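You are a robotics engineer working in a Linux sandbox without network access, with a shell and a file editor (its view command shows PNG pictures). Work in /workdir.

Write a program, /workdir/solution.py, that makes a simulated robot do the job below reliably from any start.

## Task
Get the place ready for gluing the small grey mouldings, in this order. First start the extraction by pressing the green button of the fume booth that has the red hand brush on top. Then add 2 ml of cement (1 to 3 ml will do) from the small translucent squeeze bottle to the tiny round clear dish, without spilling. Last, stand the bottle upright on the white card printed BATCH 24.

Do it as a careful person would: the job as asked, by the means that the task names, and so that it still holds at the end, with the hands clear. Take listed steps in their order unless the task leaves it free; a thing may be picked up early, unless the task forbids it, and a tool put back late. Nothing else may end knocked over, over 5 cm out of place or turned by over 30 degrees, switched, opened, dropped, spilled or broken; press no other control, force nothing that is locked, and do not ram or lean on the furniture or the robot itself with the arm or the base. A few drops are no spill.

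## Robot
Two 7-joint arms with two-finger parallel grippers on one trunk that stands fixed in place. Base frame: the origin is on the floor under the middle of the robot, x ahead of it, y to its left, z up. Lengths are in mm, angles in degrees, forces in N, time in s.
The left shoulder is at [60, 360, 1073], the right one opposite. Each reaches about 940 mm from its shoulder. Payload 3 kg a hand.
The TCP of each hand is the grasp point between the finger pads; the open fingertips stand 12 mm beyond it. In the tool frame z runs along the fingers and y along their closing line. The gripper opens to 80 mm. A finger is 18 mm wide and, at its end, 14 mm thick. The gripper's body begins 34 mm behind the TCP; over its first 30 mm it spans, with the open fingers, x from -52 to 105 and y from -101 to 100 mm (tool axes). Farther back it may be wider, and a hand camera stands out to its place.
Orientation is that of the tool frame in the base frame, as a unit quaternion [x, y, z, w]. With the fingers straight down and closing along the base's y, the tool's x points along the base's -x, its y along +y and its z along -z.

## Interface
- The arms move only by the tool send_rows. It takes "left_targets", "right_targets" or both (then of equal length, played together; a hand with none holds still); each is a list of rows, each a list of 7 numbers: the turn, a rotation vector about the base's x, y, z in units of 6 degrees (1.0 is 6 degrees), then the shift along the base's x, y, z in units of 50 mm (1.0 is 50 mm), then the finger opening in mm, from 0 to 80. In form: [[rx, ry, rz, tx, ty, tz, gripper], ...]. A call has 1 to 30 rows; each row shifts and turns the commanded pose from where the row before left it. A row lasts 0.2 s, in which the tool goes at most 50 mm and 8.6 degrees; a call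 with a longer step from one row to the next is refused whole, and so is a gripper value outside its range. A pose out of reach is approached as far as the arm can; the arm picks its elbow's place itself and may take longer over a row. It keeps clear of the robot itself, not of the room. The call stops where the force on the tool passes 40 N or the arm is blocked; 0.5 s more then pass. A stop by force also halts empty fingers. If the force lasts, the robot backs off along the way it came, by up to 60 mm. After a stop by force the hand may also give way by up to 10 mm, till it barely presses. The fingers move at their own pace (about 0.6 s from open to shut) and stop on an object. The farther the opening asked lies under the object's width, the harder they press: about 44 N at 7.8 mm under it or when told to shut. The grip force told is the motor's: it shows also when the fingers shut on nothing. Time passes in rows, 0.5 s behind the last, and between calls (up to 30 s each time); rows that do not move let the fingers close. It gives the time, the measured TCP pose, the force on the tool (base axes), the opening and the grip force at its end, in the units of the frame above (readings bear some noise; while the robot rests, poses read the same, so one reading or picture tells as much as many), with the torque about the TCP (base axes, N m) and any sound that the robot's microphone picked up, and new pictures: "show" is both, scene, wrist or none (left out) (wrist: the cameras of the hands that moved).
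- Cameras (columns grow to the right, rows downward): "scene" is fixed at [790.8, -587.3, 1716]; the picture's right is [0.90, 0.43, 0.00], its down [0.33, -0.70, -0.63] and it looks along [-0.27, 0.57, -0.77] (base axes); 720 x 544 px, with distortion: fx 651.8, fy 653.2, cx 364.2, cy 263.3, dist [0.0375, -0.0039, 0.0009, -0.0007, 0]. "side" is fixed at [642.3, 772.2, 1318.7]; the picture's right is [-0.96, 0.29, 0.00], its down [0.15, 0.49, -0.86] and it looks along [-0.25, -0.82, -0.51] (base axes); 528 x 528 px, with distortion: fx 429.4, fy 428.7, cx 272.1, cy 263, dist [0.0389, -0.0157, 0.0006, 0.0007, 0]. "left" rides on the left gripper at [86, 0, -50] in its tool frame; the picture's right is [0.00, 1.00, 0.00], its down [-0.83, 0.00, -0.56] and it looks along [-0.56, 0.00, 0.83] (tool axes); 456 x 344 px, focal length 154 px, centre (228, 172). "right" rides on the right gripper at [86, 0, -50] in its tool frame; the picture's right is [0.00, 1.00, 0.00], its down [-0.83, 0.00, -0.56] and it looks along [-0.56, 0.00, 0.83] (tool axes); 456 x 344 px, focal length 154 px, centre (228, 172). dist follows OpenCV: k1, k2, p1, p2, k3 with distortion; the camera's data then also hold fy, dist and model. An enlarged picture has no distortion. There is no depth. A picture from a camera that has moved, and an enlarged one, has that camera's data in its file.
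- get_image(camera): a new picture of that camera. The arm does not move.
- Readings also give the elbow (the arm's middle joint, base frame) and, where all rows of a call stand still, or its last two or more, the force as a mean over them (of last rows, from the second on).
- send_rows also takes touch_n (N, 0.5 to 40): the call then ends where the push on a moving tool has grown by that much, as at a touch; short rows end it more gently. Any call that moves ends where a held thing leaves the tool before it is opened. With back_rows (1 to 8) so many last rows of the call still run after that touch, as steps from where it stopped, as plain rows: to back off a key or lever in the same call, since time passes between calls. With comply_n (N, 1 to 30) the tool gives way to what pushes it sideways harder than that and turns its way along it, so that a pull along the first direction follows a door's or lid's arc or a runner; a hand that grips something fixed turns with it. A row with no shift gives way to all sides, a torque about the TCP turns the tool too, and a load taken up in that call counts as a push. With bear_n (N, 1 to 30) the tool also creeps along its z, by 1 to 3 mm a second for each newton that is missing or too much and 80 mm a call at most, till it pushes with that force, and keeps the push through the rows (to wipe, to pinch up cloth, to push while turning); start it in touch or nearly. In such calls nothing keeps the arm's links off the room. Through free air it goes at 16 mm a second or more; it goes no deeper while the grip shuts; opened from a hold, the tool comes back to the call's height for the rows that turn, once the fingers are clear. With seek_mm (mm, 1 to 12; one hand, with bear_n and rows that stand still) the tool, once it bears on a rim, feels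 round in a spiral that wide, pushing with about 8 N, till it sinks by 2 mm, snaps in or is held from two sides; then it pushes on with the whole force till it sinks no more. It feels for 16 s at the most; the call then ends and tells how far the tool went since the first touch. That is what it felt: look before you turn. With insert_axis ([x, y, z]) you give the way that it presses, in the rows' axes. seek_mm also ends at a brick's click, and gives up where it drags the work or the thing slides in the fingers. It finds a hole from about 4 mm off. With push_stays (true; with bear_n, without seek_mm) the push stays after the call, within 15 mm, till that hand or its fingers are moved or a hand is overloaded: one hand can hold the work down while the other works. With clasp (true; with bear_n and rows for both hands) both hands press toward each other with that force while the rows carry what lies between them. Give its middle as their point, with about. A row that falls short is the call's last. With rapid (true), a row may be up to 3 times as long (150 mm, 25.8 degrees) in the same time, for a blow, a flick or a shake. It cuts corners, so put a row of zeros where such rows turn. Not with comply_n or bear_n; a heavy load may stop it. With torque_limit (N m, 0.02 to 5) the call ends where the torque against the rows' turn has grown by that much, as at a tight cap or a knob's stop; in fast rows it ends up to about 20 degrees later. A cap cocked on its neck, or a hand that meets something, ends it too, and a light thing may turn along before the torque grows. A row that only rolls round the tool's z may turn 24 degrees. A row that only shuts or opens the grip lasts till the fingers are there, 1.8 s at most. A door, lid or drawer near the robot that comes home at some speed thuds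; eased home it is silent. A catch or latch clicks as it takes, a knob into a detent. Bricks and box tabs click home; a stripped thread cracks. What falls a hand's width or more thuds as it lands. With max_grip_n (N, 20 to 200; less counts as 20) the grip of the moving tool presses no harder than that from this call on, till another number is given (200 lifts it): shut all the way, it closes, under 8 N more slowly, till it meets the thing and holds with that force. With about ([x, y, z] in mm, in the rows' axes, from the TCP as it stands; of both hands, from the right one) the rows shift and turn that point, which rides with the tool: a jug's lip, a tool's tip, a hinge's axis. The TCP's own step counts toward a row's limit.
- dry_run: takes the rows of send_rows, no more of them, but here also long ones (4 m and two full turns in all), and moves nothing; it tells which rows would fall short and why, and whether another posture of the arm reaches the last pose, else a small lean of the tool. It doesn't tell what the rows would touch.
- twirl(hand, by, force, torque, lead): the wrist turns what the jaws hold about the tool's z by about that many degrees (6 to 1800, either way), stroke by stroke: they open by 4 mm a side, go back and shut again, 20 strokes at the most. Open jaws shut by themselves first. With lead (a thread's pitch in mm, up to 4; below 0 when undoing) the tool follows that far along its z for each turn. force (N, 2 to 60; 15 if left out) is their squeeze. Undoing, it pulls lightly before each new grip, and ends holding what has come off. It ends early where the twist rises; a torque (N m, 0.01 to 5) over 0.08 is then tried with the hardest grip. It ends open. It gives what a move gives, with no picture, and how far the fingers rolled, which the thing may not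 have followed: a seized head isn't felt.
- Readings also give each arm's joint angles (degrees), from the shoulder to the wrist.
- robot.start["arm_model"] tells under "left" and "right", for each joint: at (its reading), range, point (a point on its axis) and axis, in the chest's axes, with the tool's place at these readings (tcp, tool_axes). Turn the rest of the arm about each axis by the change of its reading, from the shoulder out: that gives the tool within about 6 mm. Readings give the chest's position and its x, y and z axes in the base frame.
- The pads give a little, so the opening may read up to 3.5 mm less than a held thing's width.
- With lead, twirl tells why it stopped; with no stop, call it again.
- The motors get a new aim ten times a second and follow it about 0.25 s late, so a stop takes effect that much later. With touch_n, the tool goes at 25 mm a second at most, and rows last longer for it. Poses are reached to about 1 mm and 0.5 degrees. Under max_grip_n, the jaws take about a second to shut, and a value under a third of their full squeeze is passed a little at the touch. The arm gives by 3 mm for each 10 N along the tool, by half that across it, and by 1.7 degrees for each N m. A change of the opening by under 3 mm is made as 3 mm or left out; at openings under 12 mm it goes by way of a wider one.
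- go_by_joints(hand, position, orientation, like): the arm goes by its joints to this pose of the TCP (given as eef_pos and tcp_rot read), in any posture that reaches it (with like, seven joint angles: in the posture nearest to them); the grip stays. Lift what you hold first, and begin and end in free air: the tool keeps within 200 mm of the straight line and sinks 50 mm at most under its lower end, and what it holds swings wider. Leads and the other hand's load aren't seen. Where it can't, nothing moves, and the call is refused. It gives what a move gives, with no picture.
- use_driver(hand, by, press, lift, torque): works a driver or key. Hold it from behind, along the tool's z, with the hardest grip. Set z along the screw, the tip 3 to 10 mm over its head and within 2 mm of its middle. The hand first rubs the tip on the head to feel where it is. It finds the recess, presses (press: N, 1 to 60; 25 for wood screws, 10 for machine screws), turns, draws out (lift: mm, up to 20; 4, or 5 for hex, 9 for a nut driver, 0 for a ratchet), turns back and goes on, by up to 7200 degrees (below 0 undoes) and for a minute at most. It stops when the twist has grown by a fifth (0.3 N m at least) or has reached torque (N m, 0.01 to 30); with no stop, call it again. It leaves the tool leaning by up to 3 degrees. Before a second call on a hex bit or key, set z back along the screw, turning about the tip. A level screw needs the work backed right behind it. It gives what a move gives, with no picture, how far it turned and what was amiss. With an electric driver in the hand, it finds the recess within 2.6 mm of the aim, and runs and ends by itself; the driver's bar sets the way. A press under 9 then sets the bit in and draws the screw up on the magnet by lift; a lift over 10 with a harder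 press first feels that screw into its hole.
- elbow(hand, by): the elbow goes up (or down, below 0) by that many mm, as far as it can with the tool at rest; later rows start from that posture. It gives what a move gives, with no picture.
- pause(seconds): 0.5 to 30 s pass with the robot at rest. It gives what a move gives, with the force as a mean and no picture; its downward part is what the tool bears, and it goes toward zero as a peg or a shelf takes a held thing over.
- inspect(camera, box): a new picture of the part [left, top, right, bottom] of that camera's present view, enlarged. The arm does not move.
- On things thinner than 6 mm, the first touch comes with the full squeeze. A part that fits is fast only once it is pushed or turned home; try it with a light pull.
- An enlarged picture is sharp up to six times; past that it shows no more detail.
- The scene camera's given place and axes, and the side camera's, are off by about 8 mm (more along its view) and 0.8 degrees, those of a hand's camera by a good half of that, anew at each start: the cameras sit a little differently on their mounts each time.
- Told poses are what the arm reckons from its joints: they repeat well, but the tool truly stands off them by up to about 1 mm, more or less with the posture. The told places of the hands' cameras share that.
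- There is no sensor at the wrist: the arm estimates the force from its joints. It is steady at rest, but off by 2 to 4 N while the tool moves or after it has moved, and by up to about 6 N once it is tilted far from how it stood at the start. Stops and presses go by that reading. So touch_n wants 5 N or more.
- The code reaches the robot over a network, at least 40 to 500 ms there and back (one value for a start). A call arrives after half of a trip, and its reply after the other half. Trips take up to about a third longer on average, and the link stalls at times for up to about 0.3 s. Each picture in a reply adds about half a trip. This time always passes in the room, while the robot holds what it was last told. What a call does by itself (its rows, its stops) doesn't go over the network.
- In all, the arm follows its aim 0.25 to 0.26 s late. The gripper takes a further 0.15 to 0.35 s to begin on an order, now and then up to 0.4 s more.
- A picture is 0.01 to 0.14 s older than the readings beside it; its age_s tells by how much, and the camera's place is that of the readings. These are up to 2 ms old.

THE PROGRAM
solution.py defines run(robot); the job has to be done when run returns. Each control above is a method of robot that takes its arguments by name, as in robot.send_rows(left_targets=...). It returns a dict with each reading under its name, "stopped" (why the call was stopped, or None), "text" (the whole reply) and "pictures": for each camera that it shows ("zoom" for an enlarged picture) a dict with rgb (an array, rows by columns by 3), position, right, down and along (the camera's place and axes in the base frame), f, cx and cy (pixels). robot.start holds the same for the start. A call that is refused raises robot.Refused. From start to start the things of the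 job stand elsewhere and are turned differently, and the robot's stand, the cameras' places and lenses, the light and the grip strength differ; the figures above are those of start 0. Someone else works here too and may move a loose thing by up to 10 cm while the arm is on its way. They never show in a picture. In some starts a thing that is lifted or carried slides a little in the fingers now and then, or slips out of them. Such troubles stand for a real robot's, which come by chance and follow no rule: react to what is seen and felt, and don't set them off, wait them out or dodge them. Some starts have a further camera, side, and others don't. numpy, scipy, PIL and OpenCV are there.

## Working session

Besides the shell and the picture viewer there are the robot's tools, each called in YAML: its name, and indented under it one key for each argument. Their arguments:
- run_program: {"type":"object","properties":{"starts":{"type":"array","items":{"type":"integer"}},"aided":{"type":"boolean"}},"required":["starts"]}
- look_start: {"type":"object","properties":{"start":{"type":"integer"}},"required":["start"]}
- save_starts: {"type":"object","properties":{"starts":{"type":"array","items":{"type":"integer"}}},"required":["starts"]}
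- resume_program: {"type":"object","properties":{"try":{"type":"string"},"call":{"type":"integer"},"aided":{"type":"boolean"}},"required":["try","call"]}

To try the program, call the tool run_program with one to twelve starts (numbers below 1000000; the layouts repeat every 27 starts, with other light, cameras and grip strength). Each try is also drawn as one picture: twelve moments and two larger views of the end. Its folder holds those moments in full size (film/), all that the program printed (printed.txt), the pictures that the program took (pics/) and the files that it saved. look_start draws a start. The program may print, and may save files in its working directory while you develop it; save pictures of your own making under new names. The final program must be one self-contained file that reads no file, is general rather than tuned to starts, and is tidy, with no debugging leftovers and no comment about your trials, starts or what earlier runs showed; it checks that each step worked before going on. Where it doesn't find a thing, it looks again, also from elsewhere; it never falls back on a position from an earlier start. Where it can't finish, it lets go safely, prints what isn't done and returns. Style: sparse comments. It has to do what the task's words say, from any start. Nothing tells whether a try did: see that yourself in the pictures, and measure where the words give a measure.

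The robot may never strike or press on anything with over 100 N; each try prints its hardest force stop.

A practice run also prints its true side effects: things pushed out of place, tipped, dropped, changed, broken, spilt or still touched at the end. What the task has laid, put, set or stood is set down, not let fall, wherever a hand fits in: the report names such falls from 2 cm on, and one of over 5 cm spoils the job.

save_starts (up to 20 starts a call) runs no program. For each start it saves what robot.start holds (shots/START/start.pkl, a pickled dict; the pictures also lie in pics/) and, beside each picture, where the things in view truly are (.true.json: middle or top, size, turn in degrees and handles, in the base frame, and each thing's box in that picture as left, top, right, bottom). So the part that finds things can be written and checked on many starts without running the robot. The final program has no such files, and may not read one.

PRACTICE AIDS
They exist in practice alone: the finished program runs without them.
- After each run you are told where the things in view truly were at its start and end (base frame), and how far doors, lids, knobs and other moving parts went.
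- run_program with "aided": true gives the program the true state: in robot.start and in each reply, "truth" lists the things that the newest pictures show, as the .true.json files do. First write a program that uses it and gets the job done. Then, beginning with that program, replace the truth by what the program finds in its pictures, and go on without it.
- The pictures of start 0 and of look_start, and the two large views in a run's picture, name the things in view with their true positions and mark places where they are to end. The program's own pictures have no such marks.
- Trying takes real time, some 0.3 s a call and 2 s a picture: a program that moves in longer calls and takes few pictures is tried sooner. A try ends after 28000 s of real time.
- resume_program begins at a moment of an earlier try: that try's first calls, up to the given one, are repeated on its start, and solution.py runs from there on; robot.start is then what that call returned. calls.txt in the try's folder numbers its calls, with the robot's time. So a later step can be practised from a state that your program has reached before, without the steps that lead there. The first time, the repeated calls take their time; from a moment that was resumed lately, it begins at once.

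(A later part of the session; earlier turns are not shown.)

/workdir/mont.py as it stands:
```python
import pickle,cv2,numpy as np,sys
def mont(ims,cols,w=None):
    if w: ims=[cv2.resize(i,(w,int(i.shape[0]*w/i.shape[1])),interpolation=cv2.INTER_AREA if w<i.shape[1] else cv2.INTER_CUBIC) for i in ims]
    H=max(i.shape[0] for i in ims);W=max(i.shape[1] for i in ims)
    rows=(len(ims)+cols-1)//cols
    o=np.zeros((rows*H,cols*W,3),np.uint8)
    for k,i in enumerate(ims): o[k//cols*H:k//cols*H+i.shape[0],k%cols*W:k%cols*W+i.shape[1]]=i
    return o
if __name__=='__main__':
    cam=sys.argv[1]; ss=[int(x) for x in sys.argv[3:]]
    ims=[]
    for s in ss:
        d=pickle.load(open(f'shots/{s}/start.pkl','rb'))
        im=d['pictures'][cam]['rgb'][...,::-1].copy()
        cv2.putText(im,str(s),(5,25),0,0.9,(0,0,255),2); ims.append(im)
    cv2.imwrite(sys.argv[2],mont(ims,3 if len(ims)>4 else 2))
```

```bash
cd /workdir && cat src/c_camera.py
```

```text
class View:
    """A hand camera's picture, with the camera's corrected place and axes."""

    def __init__(self, rgb, f, centre, position, axes):
        self.rgb, self.f, self.centre, self.position, self.axes = rgb, f, centre, position, axes
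        self.hide_hand = True

    def reframed(self, origin, frame, hide_hand=True):
        """The same view in a world where the frame stands on the bench."""
        view = View(self.rgb, self.f, self.centre, (self.position - origin) @ frame + BENCH * UP, self.axes @ frame)
        view.hide_hand = hide_hand
        return view

    def project(self, points):
        local = (points - self.position) @ self.axes.T
        return self.centre + self.f * local[..., :2] / np.maximum(local[..., 2:], 1e-3)

    def ray(self, pixels):
        local = (np.asarray(pixels, float) - self.centre) / self.f
        ray = local @ self.axes[:2] + self.axes[2]
        return ray / np.linalg.norm(ray, axis=-1, keepdims=True)

    def hit(self, pixels, z):
        ray = self.ray(pixels)
        return self.position + ray * (z - self.position[2]) / ray[..., 2:]

    def sample(self, points):
        """The colours at a grid of points, and which of them are in view and clear of the hand."""
        pixels = self.project(points).astype(np.float32)
        inside = np.all((pixels > 0) & (pixels < np.array(self.rgb.shape[1::-1]) - 1), -1)
        spacings = np.linalg.norm(np.diff(pixels, axis=1), axis=-1)[inside[:, 1:]]
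        blur = np.clip(0.45 * np.median(spacings), 0.3, 6) if spacings.size else 1.0
        smooth = cv2.GaussianBlur(self.rgb.astype(np.float32), None, blur)
        colours = cv2.remap(smooth, pixels[..., 0], pixels[..., 1], cv2.INTER_LINEAR, borderMode=cv2.BORDER_REPLICATE)
        across, down = np.moveaxis((pixels - self.centre) / self.f, -1, 0)
        hand = (down > 0.25) & ((np.abs(across) > 0.28) | (down > 0.85))
        return colours, inside & ~(hand & self.hide_hand)


def slopes(colours):
    """The colours' relative change along the grid's two axes, as one complex number a channel."""
    image = np.log(colours + 10)
    first, second = (ndimage.gaussian_filter(image, (1, 1, 0), order) for order in ((1, 0, 0), (0, 1, 0)))
    return first + 1j * second


def peak(scores):
    """The highest score and its place in the grid, between the cells."""
    cell = np.unravel_index(np.argmax(scores), scores.shape)
    place = np.array(cell, float)
    for axis, line in enumerate((scores[:, cell[1]], scores[cell[0]])):
        if 0 < cell[axis] < len(line) - 1:
            before, top, after = line[cell[axis] - 1:cell[axis] + 2]
            place[axis] += 0.5 * (before - after) / min(before - 2 * top + after, -1e-9)
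    return scores[cell], place


# An open finger's pad as the camera sees it: mm across and down from the TCP, square to the sight.
PAD = np.array([(39.6, -12.8), (50.5, -12.9), (54.7, 0.7), (45.9, 8.6), (38.2, 8.6), (36.9, 3.1),
                (37.8, 1.4), (36.0, -0.8), (35.7, -4.6), (36.7, -8.5), (38.7, -9.8), (38.4, -11.2)])


def mount_shift(view, tcp, tool):
    """How far the camera sits off its told place, in tool axes, by the open pads; None if unsure."""
    step, told = 0.25, view.position
    plane = np.array([tool[:, 1], np.cross(tcp - told, tool[:, 1]) / np.linalg.norm(tcp - told)])
    middle = PAD.mean(0)
    shape = cv2.fillPoly(np.zeros((121, 121), np.uint8), [np.int32(16 * ((PAD - middle) / step + 60))], 255, cv2.LINE_AA, 4)
    outline = slopes(300.0 - shape.T[..., None])[..., 0]
    outline /= np.abs(outline).sum()
    offsets = (np.moveaxis(np.indices((241, 241)), 0, -1) - 120) * step
    for _ in range(4):
        seen, scores = [], []
        for side in ([-1, 1], [1, 1]):
            edges = slopes(view.sample(tcp + (middle + offsets) * side @ plane)[0]).mean(-1)
            edges /= np.abs(edges) + 0.02
            score, cell = peak(signal.correlate(edges, outline, "same", "fft").real)
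            seen.append((middle + (cell - 120) * step) * side)
            scores.append(score)
        scale = (seen[1][0] - seen[0][0]) / (2 * middle[0])
        view.position = tcp + middle[1] * plane[1] - (tcp + np.mean(seen, 0) @ plane - view.position) / scale
    shift = (view.position - told) @ tool
    sure = min(scores) > 0.3 and abs(seen[0][1] - seen[1][1]) < 2.5 and np.linalg.norm(shift) < 25
    return shift if sure else None


class Camera:
    def __init__(self, arm):
        self.arm = arm
        self.whole = arm.link.robot.start["pictures"][arm.side]
        self.offset = (self.whole["position"] - arm.read("eef_pos")) @ arm.tool
        self.axes = np.array([self.whole[k] for k in ("right", "down", "along")]) @ arm.tool

    def view(self, picture):
        tool, centre = self.arm.tool, np.array([picture["cx"], picture["cy"]]) - 0.5
        return View(picture["rgb"], picture["f"], centre, self.arm.read("eef_pos") + tool @ self.offset, self.axes @ tool.T)

    def calibrate(self):
        """Correct the camera's place on the hand, if the open pads stand out from what is behind them."""
        tcp, tool = self.arm.read("eef_pos"), self.arm.tool
        shift = mount_shift(self.look([tcp - 75 * tool[:, 1], tcp + 75 * tool[:, 1]]), tcp, tool)
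        if shift is not None:
            self.offset = self.offset + shift
        return shift is not None

    def enlarge(self, box):
        box = [int(round(v)) for v in box]
        return self.view(self.arm.link.call("inspect", camera=self.arm.side, box=box)["pictures"]["zoom"])

    def look(self, points=None):
        """A picture: the whole view, or the part round the points, enlarged."""
        side = self.arm.side
        if points is None:
            return self.view(self.arm.link.call("get_image", camera=side)["pictures"][side])
        size = np.array(self.whole["rgb"].shape[1::-1])
        pixels = np.clip(self.view(self.whole).project(np.asarray(points)), 0, size)
        low, high = pixels.min(0), pixels.max(0)
        half = size / 2 * np.clip(np.max((high - low) / size), 1 / 6, 1)
        middle = np.clip((low + high) / 2, half, size - half)
        return self.enlarge([*(middle - half), *(middle + half)])

    def panorama(self):
        """The view ahead of the fingers, put together from four threefold enlargements."""
        whole = self.view(self.whole)
        width, height = np.array(whole.rgb.shape[1::-1]) / 3
        size = int(6 * width - 24), int(6 * height - 24)
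        f, centre = 3 * whole.f, 3 * (whole.centre - [width / 2 + 4, 1])
        canvas = np.zeros((*size[::-1], 3), np.float32)
        for top in (0, height - 4):
            for left in (width / 2 + 2, 3 * width / 2 - 2):
                tile = self.enlarge([left, top, left + width, top + height])
                warp = np.c_[np.eye(2) * f / tile.f, centre - tile.centre * f / tile.f]
                part = cv2.warpAffine(tile.rgb + np.float32(1), warp, size, flags=cv2.INTER_CUBIC)
                filled = ndimage.binary_erosion(part.any(2), iterations=4, border_value=1)
                shared = filled & canvas.any(2)
                gain = np.median(canvas[shared] / np.maximum(part[shared], 1), 0) if shared.any() else 1.0
                canvas[filled] = part[filled] * gain
        canvas *= 150 / np.median(canvas)
        return View(np.clip(canvas, 0, 255).astype(np.uint8), f, centre, whole.position, whole.axes)

    def stance(self, target, distance, heading, pitch, lean=17.0):
        """The pose that has the target that far from the camera, so many degrees off the tool's z."""
        sight = attitude(heading, pitch - lean)[:, 2]
        return pose(target - distance * sight - attitude(heading, pitch) @ self.offset, heading, pitch)


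def around(centre, reach, low=0.0, high=0.0):
    """Points that bound an upright cylinder on the bench."""
    ring = on_bench(centre) + reach * flat(np.arange(0.0, 360.0, 30.0))
    return np.vstack([ring + low * UP, ring + high * UP])
```

```bash
cd /workdir && cat src/d_find.py
```

```text
# The booth, measured from its green button's face: ahead into the booth, to the left, over the bench.
BOOTH_FRONT, BOOTH_TOP, BOOTH_LINTEL = 8.0, 315.0, 240.0
BOOTH_SPAN, BOOTH_MOUTH = (-52.0, 665.0), (62.0, 636.0)
BENCH_MIDDLE = (-300.0, 450.0)
STATIONS = (((-390, 540), (-220, 370)), ((-250, 620), (-400, 330)), ((-170, 500), (-420, 720), (-300, 200)))
BUTTON_HEIGHT, BUTTON_RADIUS, BUTTON_DEPTH, STOP_ABOVE = 148.0, 14.0, 7.0, 87.0

# Round things as (height, radius) circles.
BOTTLE_RADIUS, BOTTLE_BORE, BOTTLE_SHOULDER, BOTTLE_TIP = 21.0, 20.1, 48.0, 83.0
BOTTLE_RINGS = ((1.5, BOTTLE_RADIUS), (BOTTLE_SHOULDER, BOTTLE_RADIUS), (68.5, 9.8), (BOTTLE_TIP, 2.75))
NOZZLE_RADII = (1.6, 2.6)
DISH_RADIUS, DISH_BORE, DISH_TOP = 17.0, 15.2, 7.0
DISH_RINGS = ((DISH_TOP, DISH_RADIUS), (4.0, DISH_BORE))
CARD_SIZE, CARD_TOP = np.array([127.0, 76.0]), 2.0


def tints(colours):
    """Masks of the strongly red, green, blue and yellow parts."""
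    hue, strength, value = np.moveaxis(cv2.cvtColor(colours.astype(np.float32), cv2.COLOR_RGB2HSV), -1, 0)
    ranges = {"red": (0, 20, 0.5), "green": (150, 26, 0.45), "blue": (218, 20, 0.55), "yellow": (54, 14, 0.55)}
    return {name: (np.abs(wrap(hue - middle)) < width) & (strength > least) & (value > 30)
            for name, (middle, width, least) in ranges.items()}


def blobs(mask):
    _, _, stats, centres = cv2.connectedComponentsWithStats(mask.astype(np.uint8))
    return list(zip(centres[1:], stats[1:, cv2.CC_STAT_AREA]))


def hulls(mask, least):
    """The convex hulls of the mask's parts that have at least so many cells."""
    filled = np.zeros(mask.shape, np.uint8)
    for outline in cv2.findContours(mask.astype(np.uint8), cv2.RETR_EXTERNAL, cv2.CHAIN_APPROX_NONE)[0]:
        if cv2.contourArea(outline) >= least:
            cv2.fillConvexPoly(filled, cv2.convexHull(outline), 1)
    return filled > 0


def find_buttons(view):
    """The green buttons that have a red one above them."""
    masks, found = tints(view.rgb), []
    for pixel, area in blobs(masks["green"]):
        point = view.hit(pixel, BENCH + BUTTON_HEIGHT)
        depth = (point - view.position) @ view.axes[2]
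        if depth < 50 or not 0.3 < area * (depth / view.f / BUTTON_RADIUS) ** 2 / np.pi < 2.5:
            continue
        above = view.project(point + STOP_ABOVE * UP)
        if any(np.linalg.norm(red - above) < 25 * view.f / depth and 0.4 < size / area < 8
               for red, size in blobs(masks["red"])):
            found.append(point)
    return found


def room_heading(view, near):
    """Of the four ways in which the furniture's level edges run, the one nearest a heading."""
    grey = cv2.cvtColor(view.rgb, cv2.COLOR_RGB2GRAY)
    ends = view.ray(cv2.createLineSegmentDetector().detect(grey)[0].reshape(-1, 2, 2))
    normals = np.cross(ends[:, 0], ends[:, 1])
    headings = near + np.arange(-45, 45, 0.1)
    off = wrap(headings[:, None] - bearing(normals.T), 90)
    return headings[np.argmax(np.exp(-0.5 * off ** 2) @ (normals[:, :2] ** 2).sum(1))]


def level_grid(centre, reach, step, height=0.0):
    count = int(reach / step)
    offsets = (np.moveaxis(np.indices((2 * count + 1, 2 * count + 1)), 0, -1) - count) * step
    return on_bench(centre, height) + np.pad(offsets, ((0, 0), (0, 0), (0, 1)))


def mouldings(colours, seen, step):
    """Where the mouldings, which are greener than the bench, hide what is behind them."""
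    green = np.log(colours[..., 1] + 10) - np.log(colours[..., 0] + 10)
    light = colours.mean(-1)
    bench = np.median(green[seen & (light >= np.median(light[seen]))])
    return ndimage.binary_dilation(ndimage.gaussian_filter(green - bench, 0.5 / step) > 0.15, iterations=max(1, round(1 / step)))


def ring_scores(view, points, radius, in_heap):
    """For each point of a level grid, how well edges follow a circle round it (1 at best)."""
    step = np.linalg.norm(points[0, 1] - points[0, 0])
    colours, seen = view.sample(points)
    if not seen.any():
        return np.zeros(seen.shape)
    bare = ~mouldings(colours, seen, step) if in_heap else np.ones_like(seen)
    edges = (slopes(colours) ** 2).sum(-1)
    size = np.abs(edges) + 1e-12
    weight = seen * bare * size / (size + 6 * np.percentile(size[seen], 30))
    span = int(radius / step) + 4
    x, y = np.indices((2 * span + 1, 2 * span + 1)) - span
    band = np.exp(-0.5 * ((np.hypot(x, y) - radius / step) / 0.8) ** 2)
    band /= band.sum()
    radial = np.exp(-2j * np.arctan2(y, x))
    scores = np.mean([signal.fftconvolve(weight * (edges / size) ** n, band * radial ** n, "same").real
                      for n in range(1, 7 if in_heap else 4)], 0)
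    return scores / np.maximum(1 - signal.fftconvolve(1.0 - bare, band, "same"), 0.45)


def round_scores(rings, view, centre, reach, step, in_heap=False):
    return np.mean([ring_scores(view, level_grid(centre, reach, step, height), radius, in_heap) for height, radius in rings], 0)


def outline_scores(edges, corners, step):
    """For each cell, how well edges face into an outline round it: (best score, its turn)."""
    span = int(np.linalg.norm(corners, axis=1).max() / step) + 5
    best, turns = np.full(edges.shape, -1.0), np.zeros(edges.shape)
    for turn in np.arange(0.0, 180.0, 2.5):
        turned = corners @ np.array([flat(turn), flat(turn + 90)])[:, :2]
        shape = cv2.fillPoly(np.zeros((2 * span + 1,) * 2, np.uint8), [np.int32(16 * (turned / step + span))], 255, cv2.LINE_AA, 4)
        outline = slopes(shape.T[..., None] + 1e3)[..., 0]
        scores = signal.correlate(edges, outline / np.abs(outline).sum(), "same", "fft").real
        turns[scores > best] = turn
        best = np.maximum(best, scores)
    return best, turns


def card_scores(view, centre, reach, step):
    """How well a bright rectangle of the card's size, with dark print on it, lies round each point."""
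    colours, seen = view.sample(level_grid(centre, reach, step, CARD_TOP))
    edges = slopes(colours).mean(-1)
    corners = CARD_SIZE / 2 * np.array([(1, 1), (-1, 1), (-1, -1), (1, -1)])
    scores, _ = outline_scores(seen * edges / (np.abs(edges) + 0.02), corners, step)
    grey = colours.mean(-1)
    ink = grey < 0.75 * ndimage.grey_closing(grey, int(9 / step) + 1)
    return scores * (ndimage.uniform_filter(1.0 * ink, int(CARD_SIZE[1] / step)) > 0.005)


def best_place(scorer, view, centre, reach, step):
    score, cell = peak(scorer(view, centre, reach, step))
    return score, level_grid(centre, reach, step)[0, 0] + [*(cell * step), 0]


def find_held(view):
    """The nozzle's tip and the shoulder's middle of a bottle seen from its tip; None if there is none."""
    def circles(height, radii, centre, reach, step):
        score, place = best_place(partial(round_scores, [(height, r) for r in radii]), view, centre, reach, step)
        return score, place + height * UP

    def nozzle(near, rises, reach, step):
        return max((circles(near[2] - BENCH + rise, NOZZLE_RADII, near, reach, step) for rise in rises), key=lambda f: f[0])

    expected = on_bench([0, 0], BOTTLE_TIP)
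    guesses = expected, nozzle(expected, np.arange(-15, 10, 4), 20, 0.2)[1]
    score, tip = max((nozzle(guess, np.arange(-3.5, 4, 0.5), 6, 0.08) for guess in guesses), key=lambda f: f[0])
    roundness, shoulder = circles(tip[2] - BENCH - BOTTLE_TIP + BOTTLE_SHOULDER, [BOTTLE_BORE], tip, 38, 0.3)
    return (tip, shoulder) if min(score, roundness) > 0.22 and score + roundness > 0.7 else None


def level_edge(view, centre, radius, heading, heights, sign):
    """The height on a round wall, about a heading, where the red rises (or falls) most, and how steeply."""
    wall = centre + radius * flat(heading + np.arange(-55, 55, 1.5))
    red = np.log(view.sample(wall + heights[:, None, None] * UP)[0] + 10) @ [1.0, -0.35, -0.35]
    steps = sign * np.median(ndimage.gaussian_filter(red, (5, 2), (1, 0)), 1)
    return heights[np.argmax(steps)], steps.max()


def fill_level(view, bottle):
    """The cement's height on the bottle's near wall; None if it isn't clear."""
    height, steep = level_edge(view, bottle, BOTTLE_BORE, bearing(view.position - bottle), np.arange(8.0, 44.0, 0.1), -1)
    return height if steep > 0.0012 else None


def dish_state(view, dish):
    """How much bluer than the bench the cement is, and its height on the far wall (None if it isn't clear)."""
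    grid = level_grid(dish, 24, 0.5, 5.0)
    colours, seen = view.sample(grid)
    bare, radii = ~mouldings(colours, seen, 0.5), np.linalg.norm((grid - dish)[..., :2], axis=-1)
    blue = np.log(colours[..., 2] + 10) - np.log(colours[..., 0] + 10)
    inside, outside = (blue[bare & (np.abs(radii - DISH_RADIUS - off) < 2)] for off in (-4.5, 4.5))
    tint = np.median(inside) - np.median(outside) if inside.size and outside.size else 0.0
    height, steep = level_edge(view, dish, DISH_BORE, bearing(dish - view.position), np.arange(2.0, 10.0, 0.1), 1)
    return tint, height if tint > 0.08 and steep > 0.003 and bare[radii < DISH_RADIUS].mean() > 0.93 else None


def clutter(view, points):
    """Where small dark things lie on the bench, among a level grid of points."""
    colours, seen = view.sample(points)
    red = colours[..., 0].astype(np.uint8)
    dark = (red < 0.76 * cv2.medianBlur(red, 61)) | tints(colours)["red"]
    return ndimage.binary_opening(dark & seen, np.ones((2, 2)))


# How to score a thing; its radius and height; the grid's step from afar and from near; the least
# score from near; how many places are worth a look.
Kind = namedtuple("Kind", "scorer radius top coarse fine least guesses")
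KINDS = {"bottle": Kind(partial(round_scores, BOTTLE_RINGS), BOTTLE_RADIUS, BOTTLE_TIP, 1.0, 0.4, 0.22, 3),
         "card": Kind(card_scores, 74.0, CARD_TOP, 2.0, 1.0, 0.45, 2),
         "dish": Kind(partial(round_scores, DISH_RINGS, in_heap=True), DISH_RADIUS, DISH_TOP, 1.0, 0.3, 0.26, 12)}
```

```bash
cd /workdir && cat src/e_job.py
```

```text
GRIPS = ((66.0, 38.0), (63.0, 41.0))  # the hand's pitch, and the TCP's height on the bottle
CARRY, FIRM = 20.0, 20.0  # the foot's height on the way; the grip's force
LOOK_TILT, DRY_TILT, POUR_SHORT = 38.0, 80.0, 11.0
# At this fill the cement covers the nozzle from this tilt on; each further degree frees so much of it.
USUAL_FILL, USUAL_COVER, ML_PER_DEGREE = 24.2, 98.8, 2.15
ML_PER_NEWTON, ML_PER_MM = 0.12, 0.62  # of the grip's rise; of the level's rise in the dish
DOSE, ENOUGH = 2.0, 1.5
HEADINGS = np.arange(0.0, 360.0, 15.0)
STANCES = [(heading, tilt) for heading in HEADINGS for tilt in (0, 5, 10, 20)]
STANCE_BONUS = [-1.5 * tilt for _, tilt in STANCES]


class Hold:
    """How the bottle sits in the hand: the pitch at which it is upright, and its foot in tool axes."""

    def __init__(self, pitch, foot, grasped):
        self.pitch, self.foot, self.grasped = pitch, foot, grasped
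        self.axes = attitude(0.0, pitch)
        self.tip = foot + BOTTLE_TIP * self.axes[2]

    def pose(self, point, heading, tilt=0.0, along=0.0):
        """The hand's pose that has the bottle's axis, so far above its foot, at the point."""
        pitch = self.pitch - tilt
        return pose(point - attitude(heading, pitch) @ (self.foot + along * self.axes[2]), heading, pitch)

    def place(self, arm):
        return arm.read("eef_pos") + arm.tool @ self.foot

    def balls(self):
        ring = flat(np.arange(0.0, 360.0, 45.0))
        points = np.vstack([radius * ring + height * UP for height, radius in BOTTLE_RINGS])
        return np.c_[self.foot + points @ self.axes, np.zeros(len(points))]

    def measured(self, arm):
        """The hold as the camera shows it now; None if it shows no bottle."""
        tcp, tool = arm.read("eef_pos"), arm.tool
        view = arm.camera.look(tcp + 1.2 * self.balls()[:, :3] @ tool.T)
        found = find_held(view.reframed(self.place(arm), tool @ self.axes.T, hide_hand=False))
        if found is None:
            return None
        tip, shoulder = (self.foot + (point - BENCH * UP) @ self.axes for point in found)
        pitch = np.degrees(np.arctan2(tip[0] - shoulder[0], shoulder[2] - tip[2]))
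        if abs(pitch - self.grasped) < 1.2:  # the arm tells the angle better than the camera does
            pitch = self.grasped
        return Hold(pitch, tip - BOTTLE_TIP * attitude(0.0, pitch)[2], self.grasped)

    def shift_to(self, other):
        return max(np.linalg.norm(other.foot - self.foot), np.linalg.norm(other.tip - self.tip))


class Pump:
    """Easing the grip lets air into the bottle, and shutting it drives cement out by the force's rise."""
    HIGHEST_EASED, RISE = 14.5, 6.0  # the gripper ignores a smaller stroke; a larger one overshoots the dish

    def __init__(self, arm):
        self.arm, self.stiffness = arm, 5.5
        self.width, self.firm = float(arm.read("opening")), float(arm.read("grip_force"))

    def ease(self):
        wanted = min(self.firm - self.RISE, self.HIGHEST_EASED - 1.5)
        for tolerance in (1.9, 1.9, 2.2, 2.6, 3.0, 3.5):
            eased = self.arm.fingers(self.width - wanted / self.stiffness, 5)
            if abs(eased - wanted) < tolerance and eased < self.HIGHEST_EASED:
                return eased
            self.stiffness *= np.clip(eased / wanted, 0.6, 1.5) ** 0.75
            self.firm = self.arm.fingers(SHUT, 6)
        raise Slid("the grip could not be eased")


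def grasp_route(point, heading, pitch, height):
    grip = on_bench(point, height)
    return [pose(grip - back * flat(heading) + up * UP, heading, pitch) for back, up in ((100, 40), (36, 22), (0, 0))]


def over_dish(hold, dish, heading, lift, tilt):
    """The nozzle over the dish; the farther the bottle is tilted, the closer it comes to the bench."""
    c, s = np.cos(np.radians(tilt)), np.sin(np.radians(tilt))
    height = max(r * s + (BOTTLE_TIP - h) * c for h, r in BOTTLE_RINGS) + 3.5 + 0.3 * max(USUAL_COVER - tilt, 0) + lift
    return hold.pose(dish - POUR_SHORT * flat(heading) + height * UP, heading, tilt, BOTTLE_TIP)


def pour_route(hold, dish, come, heading, lift, tilts=()):
    """From upright before the dish, by a half tilt for a last look, to the nozzle over it."""
    return [hold.pose(dish - 85 * flat(come) + CARRY * UP, come),
            hold.pose(dish - 45 * flat(come) + 99 * UP, come, LOOK_TILT, BOTTLE_TIP),
            *(over_dish(hold, dish, heading, lift, tilt) for tilt in (LOOK_TILT, 55, 70, DRY_TILT, *tilts))]


def set_route(hold, point, heading, tilt):
    """From before the point to just over it; a bottle that leans a little rights itself."""
    foot = point + BOTTLE_RADIUS * np.sin(np.radians(tilt)) * UP
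    return [hold.pose(foot - back * flat(heading) + up * UP, heading, tilt) for back, up in ((80, CARRY), (0, CARRY), (0, 5))]


def carry_leads(start, goal):
    """Ways with the bottle low over the bench: straight, swerving, or a little higher."""
    middle = (start + goal) / 2
    shifts = [np.zeros(3), 25 * UP] + [size * flat(a) for a in (0.0, 90.0, 180.0, 270.0) for size in (70, 150)]
    return [[middle + [*shift, 0, 0], goal] for shift in shifts]


class Job:
    def __init__(self, robot):
        self.link, self.obstacles = Link(robot), Obstacles()
        self.arms = [Arm(self.link, side, self.obstacles) for side in ("right", "left")]
        cells, shoulder = self.obstacles.cells, self.arms[1].shoulder
        self.obstacles.put("robot", (cells[..., 0] < shoulder[0] + 100) & (np.abs(cells[..., 1]) < shoulder[1] + 100), 390)
        self.obstacles.put("unseen", np.ones(Obstacles.SHAPE, bool), 90)
        self.arm, self.places = self.arms[0], {}
        self.button = self.facing = self.pump = self.taken = self.view = self.cover = self.tilt = None
        self.given = 0.0

    def rest(self, arm, turn=0.0, pitch=0.0):
        arm.reach([pose([400, np.copysign(470, arm.shoulder[1]), BENCH + 460], 180 + turn, pitch)])

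    # The extraction

    def start_extraction(self):
        for arm in self.arms:
            self.calibrate(arm)
        self.find_booth()
        self.press_button()

    def calibrate(self, arm):
        for turn, pitch in ((0, -35), (30, -35), (-30, -25), (0, 0)):
            self.rest(arm, turn, pitch)
            if arm.camera.calibrate():
                return
        print(f"The {arm.side} hand's camera is used at its told place.")

    def booth_point(self, ahead, left, height=0.0):
        return on_bench(self.button + ahead * flat(self.facing) + left * flat(self.facing + 90), height)

    def booth_cells(self):
        return [(self.obstacles.cells - self.button[:2]) @ flat(self.facing + a)[:2] for a in (0, 90)]

    def map_booth(self):
        ahead, left = self.booth_cells()
        plan = (ahead > BOOTH_FRONT) & (left > BOOTH_SPAN[0]) & (left < BOOTH_SPAN[1])
        mouth = (ahead < 150) & (left > BOOTH_MOUTH[0]) & (left < BOOTH_MOUTH[1])
        self.obstacles.put("booth", plan & ~mouth, BOOTH_TOP)
        self.obstacles.put("lintel", plan, BOOTH_TOP, BOOTH_LINTEL)
        self.obstacles.put("sill", plan, 24)

    def find_booth(self):
        right, left = self.arms
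        for arm, turn in ((right, 0), (right, -55), (right, -25), (left, 0), (left, 55), (right, 30), (right, -85)):
            self.rest(arm, turn, -35)
            view = arm.camera.look()
            for self.button in find_buttons(view):
                self.facing = room_heading(view, bearing(self.button))
                if self.sight_button(arm, 60) and self.brush_on_top(arm):
                    return self.map_booth()
        raise Failure("no booth with a green button and a red brush on top was found")

    def sight_button(self, arm, reach):
        view = arm.camera.look([self.button + (STOP_ABOVE + reach) * UP, self.button - reach * UP])
        for point in find_buttons(view):
            if gap(point, self.button) < 2 * reach:
                self.button = point - BUTTON_DEPTH * flat(self.facing)
                return True
        return False

    def brush_on_top(self, arm):
        step = 2.0
        top = level_grid(self.booth_point(340, np.mean(BOOTH_SPAN)), 300, step, BOOTH_TOP + 50)
        colours, _ = arm.camera.look(top[::50, ::50].reshape(-1, 3)).sample(top)
        return tints(colours)["red"].sum() * step ** 2 > 1500

    def press_button(self):
        self.arm = arm = min(self.arms, key=lambda a: gap(a.shoulder, self.button))
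        inward, fingertip = flat(self.facing), np.array([6.0, 0.0, 12.0])

        def stroke(heading, pitch):
            touch = self.button - attitude(heading, pitch) @ fingertip
            return [pose(touch + shift, heading, pitch) for shift in (30 * UP - 95 * inward, -22 * inward, 4 * inward)]

        arm.fingers(SHUT)
        for force in (12, 16, 20):
            options = [(turn, pitch) for turn in (0, -10, 10, -20, 20) for pitch in (75, 69)]
            bonus = [-abs(turn) / 5 - (75 - pitch) / 3 for turn, pitch in options]
            _, way, _ = arm.choose([stroke(self.facing + turn, pitch) for turn, pitch in options], bonus, skip=("booth", "lintel"))
            arm.go(way)
            if not self.sight_button(arm, 40):
                self.find_booth()
                continue
            self.map_booth()
            back, near, home = stroke(*way[-1, 3:])
            arm.go([near], step=25)
            reply = arm.go([home + [*(12 * inward), 0, 0]], step=2, touch_n=force)
            arm.go([near, back], step=25)
            if "click" in str(reply.get("heard")):
                arm.opening = OPEN
                return self.rest(arm)
        raise Failure("the green button did not click")

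    # Finding the things on the bench

    def survey(self, stations):
        """Views down on the bench from places before the booth, given as (ahead, left)."""
        arm, views = self.arm, []
        options = [(turn, pitch) for turn in (0, -20, 20, -50, 50) for pitch in (17, 5)]
        for station in stations:
            target = self.booth_point(*station)
            try:
                arm.reach([arm.camera.stance(target, 450, self.facing + 180 + turn, pitch) for turn, pitch in options],
                          bonus=[-abs(turn) / 5 - (17 - pitch) / 3 for turn, pitch in options])
            except NoWay:
                continue
            views.append(arm.camera.panorama())
        return views

    def map_bench(self, views):
        def level(height):
            return np.dstack([self.obstacles.cells, np.full(Obstacles.SHAPE, BENCH + height)])

        ahead, left = self.booth_cells()
        known = (ahead > -80) & (left > BOOTH_MOUTH[0]) & (left < BOOTH_MOUTH[1])
        for name, tint, top in (("tray", "yellow", 28), ("bin", "blue", 85)):
            samples = [view.sample(level(top)) for view in views]
            self.obstacles.put(name, hulls(np.any([tints(c)[tint] & seen for c, seen in samples], 0), 60), top)
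        known |= np.any([seen for _, seen in samples], 0)
        self.obstacles.put("unseen", ~ndimage.binary_dilation(known, iterations=8), 90)
        self.obstacles.put("clutter", np.any([clutter(view, level(6)) for view in views], 0), 12)

    def guesses(self, name, views):
        """The likeliest places for the thing in the views, the best first."""
        kind, middle, reach = KINDS[name], self.booth_point(*BENCH_MIDDLE), 420
        grid = level_grid(middle, reach, kind.coarse)
        scores = np.array([kind.scorer(view, middle, reach, kind.coarse) for view in views])
        scores = (scores.max(0) + scores.sum(0) / np.maximum(sum(view.sample(grid)[1] for view in views), 1)) / 2
        scores[self.obstacles.distance(grid, ("tray", "bin", "sill", "bottle")) == 0] = 0
        for _ in range(kind.guesses):
            guess = grid[np.unravel_index(np.argmax(scores), scores.shape)]
            scores[np.linalg.norm(grid - guess, axis=-1) < kind.radius + 10] = 0
            yield guess

    def search(self, name, views=None):
        """Find the thing anywhere on the bench: from high up, then close over each likely place."""
        arm, kind = self.arm, KINDS[name]
        self.forget(name)
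        options = [(heading, pitch) for heading in HEADINGS[::2] for pitch in (30, 12)]
        for stations in STATIONS:
            views = views or self.survey(stations)
            for guess in self.guesses(name, views) if views else ():
                try:
                    arm.reach([arm.camera.stance(guess, 200 + kind.top, *option) for option in options])
                except NoWay:
                    continue
                if self.sight(name, guess):
                    return
            views = None
        raise Failure(f"the {name} was not found")

    def sight(self, name, near, base=0.0):
        """Look for the thing near a point, from where the hand is, and note its place."""
        kind = KINDS[name]
        view = self.arm.camera.look(around(near, kind.radius + 18, base, base + kind.top))
        self.view = view.reframed(on_bench([0, 0], base), np.eye(3))
        score, place = best_place(kind.scorer, self.view, near, kind.radius + 45, kind.fine)
        if score > kind.least:
            self.places[name] = place
            self.obstacles.layers.pop("lost " + name, None)
            self.obstacles.put(name, self.obstacles.disc(place, kind.radius + 2) & (name != "card"), kind.top + 1)
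        return score > kind.least

    def forget(self, name):
        """Rise clear of whatever stands on the bench, as the thing may be anywhere."""
        here = self.arm.pose
        self.obstacles.layers.pop(name, None)
        if here[2] < BENCH + 150:
            goals = [pose(on_bench(here, 150) - back * flat(self.facing), *here[3:]) for back in (0, 50, 100)]
            self.arm.reach(goals, bonus=[0, -5, -10], leads=lambda start, goal: [[(start + goal) / 2]])
        self.obstacles.put("lost " + name, np.ones(Obstacles.SHAPE, bool), KINDS[name].top + 3)

    def still_there(self, name, tolerance):
        """Whether the thing is seen where it was; if not, its new place is found."""
        expected = self.places[name]
        if not self.sight(name, expected):
            self.search(name)
            return False
        return gap(self.places[name], expected) <= tolerance

    # Handling the bottle

    def with_bottle(self, action):
        """Take the bottle if need be and do the action; after a slide or a slip, take it anew and go on."""
        for _ in range(6):
            try:
                try:
                    if not self.arm.hold:
                        self.pick_up()
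                    return action()
                except Slid:
                    self.stand_aside()
            except Slipped:
                self.let_go()
                self.search("bottle")
        raise Failure("the bottle kept slipping")

    def let_go(self):
        self.arm.hold = None
        self.arm.fingers(OPEN, 5)

    def check_hold(self, limit=7.0):
        """Note how the bottle sits in the hand, and see that it has not slid since it was taken."""
        arm = self.arm
        hold = arm.hold.measured(arm) or arm.hold.measured(arm)
        if hold is None:
            raise Slid("the bottle is not seen in the fingers")
        arm.hold = hold
        if self.taken.shift_to(hold) > limit or abs(arm.read("opening") - self.pump.width) > 2:
            raise Slid("the bottle moved in the fingers")

    def carry(self, way):
        """Follow the way in short legs, so that a bottle which has slid is not dragged far."""
        arm = self.arm
        path = arm.path(way, 20, 6)
        feet = np.vstack([arm.pose, path])
        feet = feet[:, :3] + attitude(feet[:, 3], feet[:, 4]) @ arm.hold.foot
        travel = np.cumsum(np.linalg.norm(np.diff(feet, axis=0), axis=1))
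        for leg in np.split(path, np.flatnonzero(np.diff(travel // 45)) + 1):
            arm.go(leg, step=25)
            self.check_hold()

    def pick_up(self):
        arm = self.arm
        grips = [(heading, *grip) for heading in HEADINGS for grip in GRIPS]
        bonus = [-8.0 * (grip[1:] != GRIPS[0]) for grip in grips]
        for _ in range(5):
            index, way, _ = arm.choose([grasp_route(self.places["bottle"], *grip) for grip in grips], bonus, skip=("bottle",))
            arm.go(way)
            if not self.still_there("bottle", 8):
                continue
            place = self.places["bottle"]
            if self.tilt is None:
                self.plan_tilt(fill_level(self.view, place))
            route = grasp_route(place, way[-1, 3], *grips[index][1:])
            arm.go(route[1:], step=15)
            planned = Hold(arm.pose[4], (place - arm.read("eef_pos")) @ arm.tool, arm.pose[4])
            seen = planned.measured(arm)
            if seen is None or planned.shift_to(seen) > 7:
                arm.go(route[1::-1], step=15)
                continue
            arm.hold = self.taken = seen
            self.obstacles.layers.pop("bottle")
            arm.fingers(SHUT, 8, max_grip_n=FIRM)
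            self.pump = Pump(arm)
            arm.go([arm.pose + [0, 0, CARRY, 0, 0]], step=10)
            return self.check_hold()
        raise Failure("the bottle could not be picked up")

    def stand_aside(self):
        """Stand the bottle where it has come down, or on the nearest bare spot back toward its old place."""
        arm = self.arm
        if arm.read("opening") < 12:
            raise Slipped("the fingers are empty")
        foot, home = arm.hold.place(arm), self.places["bottle"]
        tilt = arm.hold.pitch - arm.pose[4]
        if foot[2] < BENCH + 10 and abs(tilt) < 18:
            return self.lower(on_bench(foot), arm.pose[3], tilt)
        spots = np.linspace(on_bench(foot), home, 8)
        bare = self.obstacles.distance(spots, ("clutter", "dish", "tray", "bin", "sill")) > BOTTLE_RADIUS + 10
        spot = next((spot for spot in spots[bare] if gap(spot, self.places["card"]) > 100), home)
        index, way, _ = arm.choose([set_route(arm.hold, spot, *option)[1:] for option in STANCES], STANCE_BONUS, carry_leads, ["clutter"])
        arm.go(way, step=25, turn=6)
        self.lower(spot, way[-1, 3], STANCES[index][1])

    def lower(self, point, heading, tilt):
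        """Set the bottle down by touch, draw back, and see where it stands."""
        arm = self.arm
        for force in (7, 10, 14):
            arm.go([set_route(arm.hold, point, heading, tilt)[-1] - [0, 0, 7, 0, 0]], step=2, touch_n=force)
            arm.hold = arm.hold.measured(arm) or arm.hold
            if arm.pose[2] < set_route(arm.hold, point, heading, tilt)[-1][2]:
                break
        self.let_go()
        arm.go([arm.pose + [*(up * UP - back * flat(heading)), 0, 0] for back, up in ((36, 22), (100, 40))], step=15)
        if not self.sight("bottle", point, point[2] - BENCH):
            self.search("bottle")

    # The cement

    def add_cement(self):
        self.arm = min(self.arms, key=lambda a: gap(a.shoulder, self.booth_point(*BENCH_MIDDLE)))
        views = self.survey(STATIONS[0])
        if not views:
            raise Failure("the bench could not be looked over")
        self.map_bench(views)
        for name in KINDS:
            self.search(name, views)
        self.with_bottle(self.pour)

    def plan_tilt(self, fill):
        """Begin with the nozzle barely covered, or well short of that if the fill wasn't seen."""
        self.cover = USUAL_COVER + (USUAL_FILL - (fill or USUAL_FILL)) * np.pi * BOTTLE_BORE ** 2 / 1000 / ML_PER_DEGREE
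        self.tilt = self.cover + (0.5 if fill else -2.0)

    def pour(self):
        arm = self.arm
        options = [(heading + swing, heading, lift) for heading in HEADINGS for swing in (0, -35, 35) for lift in (0, 4, 8)]
        bonus = [-abs(come - heading) / 12 - 2 * lift for come, heading, lift in options]
        for _ in range(8):
            if self.given >= ENOUGH:
                return
            hold, dish = arm.hold, self.places["dish"]
            plans = [pour_route(hold, dish, *option, (90, self.tilt, self.tilt + 2.5)) for option in options]
            try:
                index, way, rest = arm.choose(plans, bonus, carry_leads)
            except NoWay:
                self.check_hold(limit=2.5)
                raise
            come, heading, lift = way[-1, 3], rest[-1, 3], options[index][2]
            self.carry(way)
            arm.go(rest[:2], step=15, turn=5)
            self.check_hold()
            if hold.shift_to(arm.hold) > 4 or not self.still_there("dish", 6):
                continue
            route = pour_route(arm.hold, self.places["dish"], come, heading, lift)
            arm.go(route[2:], step=10, turn=4)
            self.dose(partial(over_dish, arm.hold, self.places["dish"], heading, lift))
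            arm.go(route[-2::-1], step=10, turn=5)
            self.check_hold()
        raise Failure(f"only about {self.given:.1f} ml were added")

    def dose(self, tilted):
        """Count each dip by the level in the dish, or where that doesn't show, by the stroke."""
        arm, hold = self.arm, self.arm.hold
        tint, level = self.read_dish()
        mark = level and self.given - level * ML_PER_MM
        for _ in range(12):
            eased = self.pump.ease()
            seen = hold.measured(arm)
            if seen is None or hold.shift_to(seen) > 3:
                arm.fingers(SHUT, 6)
                return
            stroke = ML_PER_NEWTON * (self.dip(tilted) - eased)
            before, (tint, level) = tint, self.read_dish()
            if level and mark is not None:
                self.given = mark + level * ML_PER_MM
            elif abs(tint - before) > 0.035 or self.tilt > self.cover + 0.9:
                self.given += max(stroke, 0)
                mark = mark or level and self.given - level * ML_PER_MM
            if self.given >= ENOUGH:
                return
            self.tilt += np.clip((DOSE - self.given) / ML_PER_DEGREE, 0.25, 0.6)

    def dip(self, tilted):
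        """Squeeze with the nozzle only just covered, as cement may run on by itself; give the grip's force."""
        arm = self.arm
        arm.go([tilted(self.tilt - 9), tilted(self.tilt - 3)], step=6, turn=3)
        arm.go([tilted(self.tilt)], turn=0.8)
        self.tilt = arm.hold.pitch - arm.pose[4]
        force = arm.fingers(SHUT, 10)
        arm.go([tilted(self.tilt - 9), tilted(DRY_TILT)], step=6, turn=3)
        return force

    def read_dish(self):
        dish = self.places["dish"]
        self.link.call("pause", seconds=2.5)
        return dish_state(self.arm.camera.look(around(dish, DISH_RADIUS + 7, high=DISH_TOP)), dish)

    # The card

    def stand_bottle(self):
        for _ in range(3):
            self.with_bottle(self.set_on_card)
            if gap(self.places["bottle"], self.places["card"]) < 15:
                return self.rest(self.arm)
        raise Failure("the bottle did not stay on the middle of the card")

    def set_on_card(self):
        arm = self.arm
        for _ in range(5):
            plans = [set_route(arm.hold, self.places["card"] + CARD_TOP * UP, *option) for option in STANCES]
            index, way, _ = arm.choose(plans, STANCE_BONUS, carry_leads)
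            hold = arm.hold
            self.carry(way)
            if hold.shift_to(arm.hold) < 4 and self.still_there("card", 8):
                stance = self.places["card"] + CARD_TOP * UP, way[-1, 3], STANCES[index][1]
                self.carry(set_route(arm.hold, *stance)[1:2])
                return self.lower(*stance)
        raise Failure("the card did not stay in its place")

    def give_up(self):
        """Stand the bottle down if it is held, let go, and take the hand away."""
        for action in [self.stand_aside] * bool(self.arm.hold) + [self.let_go, partial(self.rest, self.arm)]:
            try:
                action()
            except Failure as failure:
                print(f"While clearing the hand: {failure}.")


def run(robot):
    job = Job(robot)
    steps = [("starting the extraction", job.start_extraction), ("adding the cement", job.add_cement),
             ("standing the bottle on the card", job.stand_bottle)]
    for index, (_, step) in enumerate(steps):
        try:
            step()
        except Failure as failure:
            print(f"Not done: {', '.join(name for name, _ in steps[index:])}; {failure}.")
            return job.give_up()
    print(f"Done: the extraction is on, about {job.given:.1f} ml were added, and the bottle stands on the card.")
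```

```bash
cd /workdir && cat dev.py x4.py tl.py mk.py build.py; ls runs | tail -30
```

```text
import pickle as _pk
np.set_printoptions(precision=1, suppress=True, linewidth=200)
TRUTH = {}
_call = Link.call
def _note(reply):
    T = reply.get('truth') or []
    for t in (T['things'] if isinstance(T, dict) else T): TRUTH[t['name']] = t
def _call2(self, control, **a):
    r = _call(self, control, **a); _note(r); return r
Link.call = _call2
def thing(k):
    for n, t in TRUTH.items():
        if k in n: return t
_N = [0]
def keep(name, view, arm=None, **more):
    _N[0] += 1
    d = dict(rgb=view.rgb, position=view.position, axes=view.axes, f=view.f, centre=view.centre, truth={k: thing(k) for k in ('green start button of the left', 'bottle', 'dish', 'card')}, **more)
    if arm: d.update(tcp=arm.read('eef_pos'), tool=arm.tool, opening=float(arm.read('opening')), side=arm.side)
    _pk.dump(d, open(f'{_N[0]:02d}_{name}.pkl', 'wb'))
# logging wrappers round the real program (works aided or not)
LOG=[]
def _t(s): return f"{s.link.state['time']:.0f}"
_look=Camera.look
def look(s,points=None): s.last=v=_look(s,points); return v
Camera.look=look
_bp=best_place
def best_place(*a):
    r=_bp(*a); _bp.last=r; return r
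_sight=Job.sight
def sight(s,name,near,base=0.):
    ok=_sight(s,name,near,base); sc,p=_bp.last; t=thing(name); keep(name,s.arm.camera.last,s.arm,near=near,score=sc,place=p)
    print(f"{_t(s)} {name[0]}{'' if ok else ' NO'} {sc:.2f}", f"e{gap(p,t['centre']):.1f}" if t else p[:2], f"d{gap(p,near):.0f}" if gap(p,near)>6 else '',end='| '); return ok
Job.sight=sight
_meas=Hold.measured
def measured(s,arm):
    h=_meas(s,arm); keep('hold',arm.camera.last,arm,hold=(s.pitch,s.foot))
    print('h NO|' if h is None else f"h{s.shift_to(h):.1f} p{h.pitch:.0f} {h.foot}|" if s.shift_to(h)>2.5 else '.',end=''); return h
Hold.measured=measured
_surv=Job.survey
def survey(s,st):
    vs=_surv(s,st); [keep('survey',v,s.arm) for v in vs]; print('survey',end='| '); return vs
Job.survey=survey
_fing=Arm.fingers
def fingers(s,o,rows=4,**k):
    f=_fing(s,o,rows,**k)
    if s.hold: print(f'{f:.1f}' if o==0 else f'({f:.1f})',end=' ')
    return f
Arm.fingers=fingers
_sq=Job.dose
def dose(s,t):
    print('\nDOSE h%.0f l%d'%t.args[2:],'cover %.1f'%s.cover,end=' '); _sq(s,t); print(f"given {s.given:.2f}",end='| ')
Job.dose=dose
_go=Arm.go
def go(s,route,step=40.,turn=7.,**k):
    try: r=_go(s,route,step,turn,**k)
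    except Failure as f: print('EXC',f,s.pose,s.read('opening'),end='| '); raise
    if step==2 and s.hold: print('touch' if r['stopped'] else 'notouch',f"{s.pose[2]-route[0][2]-2:.1f}",end='| ')
    return r
Arm.go=go
JOB=[]; _init=Job.__init__
def init(s,robot): _note(robot.start); _init(s,robot); JOB.append(s)
Job.__init__=init
_cal=Camera.calibrate
def calibrate(s):
    o=s.offset; ok=_cal(s)
    if not ok: print('CAL NO',end='| '); keep('pads',s.last,s.arm)
    return ok
Camera.calibrate=calibrate
_cl=dish_state
def dish_state(v,dish):
    t,l=_cl(v,dish); s=JOB[0]; keep('level',v,s.arm,place=dish,tilt=s.tilt); print('t%.1f'%s.tilt,'b%.0f'%(100*t),'L',l and round(l,1),end='| '); return t,l
_ch=Arm.choose
def choose(s,plans,bonus=0.,leads=None,skip=()):
    try: return _ch(s,plans,bonus,leads,skip)
    except NoWay:
        if s.hold: _pk.dump(dict(state={k:v for k,v in s.link.state.items() if k!='pictures'},start=s.link.robot.start,layers=s.obstacles.layers,hold=s.hold.__dict__,places=JOB[0].places),open('noway.dat','wb')); print('NOWAY',end='| ')
        raise
Arm.choose=choose
_sa=Job.stand_aside
def stand_aside(s): print('ASIDE',end='| '); _sa(s)
Job.stand_aside=stand_aside
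import glob, pickle, sys, time
exec(''.join(open(f).read() for f in sorted(glob.glob('/workdir/src/*.py'))))
np.set_printoptions(precision=1,suppress=True,linewidth=220)
from mont import mont
def load(f,shift=None):
    d=pickle.load(open(f,'rb')); v=View(d['rgb'],d['f'],d['centre'],d['position']+(0 if shift is None else d['tool']@shift),d['axes']); v.d=d; v.name=f.split('/')[-2].split('start')[1]+' '+f.split('/')[-1][:-4]; return v
def show(ims,cols,w=None,out='view/a.png'): cv2.imwrite(out,mont([np.ascontiguousarray(i[...,::-1]) for i in ims],cols,w))
def label(im,t):
    im=np.ascontiguousarray(im); cv2.putText(im,t,(3,14),0,.5,(255,0,0),1); return im
_S={}
def cal(f):
    d=pickle.load(open(f,'rb')); run=f.rsplit('/',1)[0]; key=run,d['side']
    if key not in _S:
        _S[key]=None
        for g in sorted(glob.glob(run+'/*pads*.pkl')):
            v=load(g)
            if v.d['side']==d['side']: _S[key]=mount_shift(v,v.d['tcp'],v.d['tool']); break
    return load(f,_S[key])
def true(v,k): return on_bench(v.d['truth'][k]['centre'])
import sys,cv2,pickle,glob
from mont import mont
out,cols,w=sys.argv[1],int(sys.argv[2]),int(sys.argv[3])
ims=[]
for f in sys.argv[4:]:
    im=pickle.load(open(f,'rb'))['rgb'][...,::-1].copy()
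    cv2.putText(im,f.split('/')[-2][4:].replace('start','')+' '+f.split('/')[-1][:-4],(3,16),0,.55,(0,0,255),2); ims.append(im)
cv2.imwrite(out,mont(ims,cols,w or None))
import sys,glob
s=''.join(open(f).read() for f in sorted(glob.glob('src/*.py')))
for f in sys.argv[1:]: s+='\n\n'+open(f).read()
open('solution.py','w').write(s); compile(s,'solution.py','exec')
031_start83
032_start83
033_start83
034_start83
035_start83
036_start83
037_start83
038_start83
039_start109
039_start112
039_start115
039_start137
040_start83
041_start83
042_start83
043_start83
044_start83
045_start109
045_start112
045_start113
045_start137
046_start111
046_start114
046_start116
046_start117
046_start118
046_start119
046_start120
046_start122
047_start118
```

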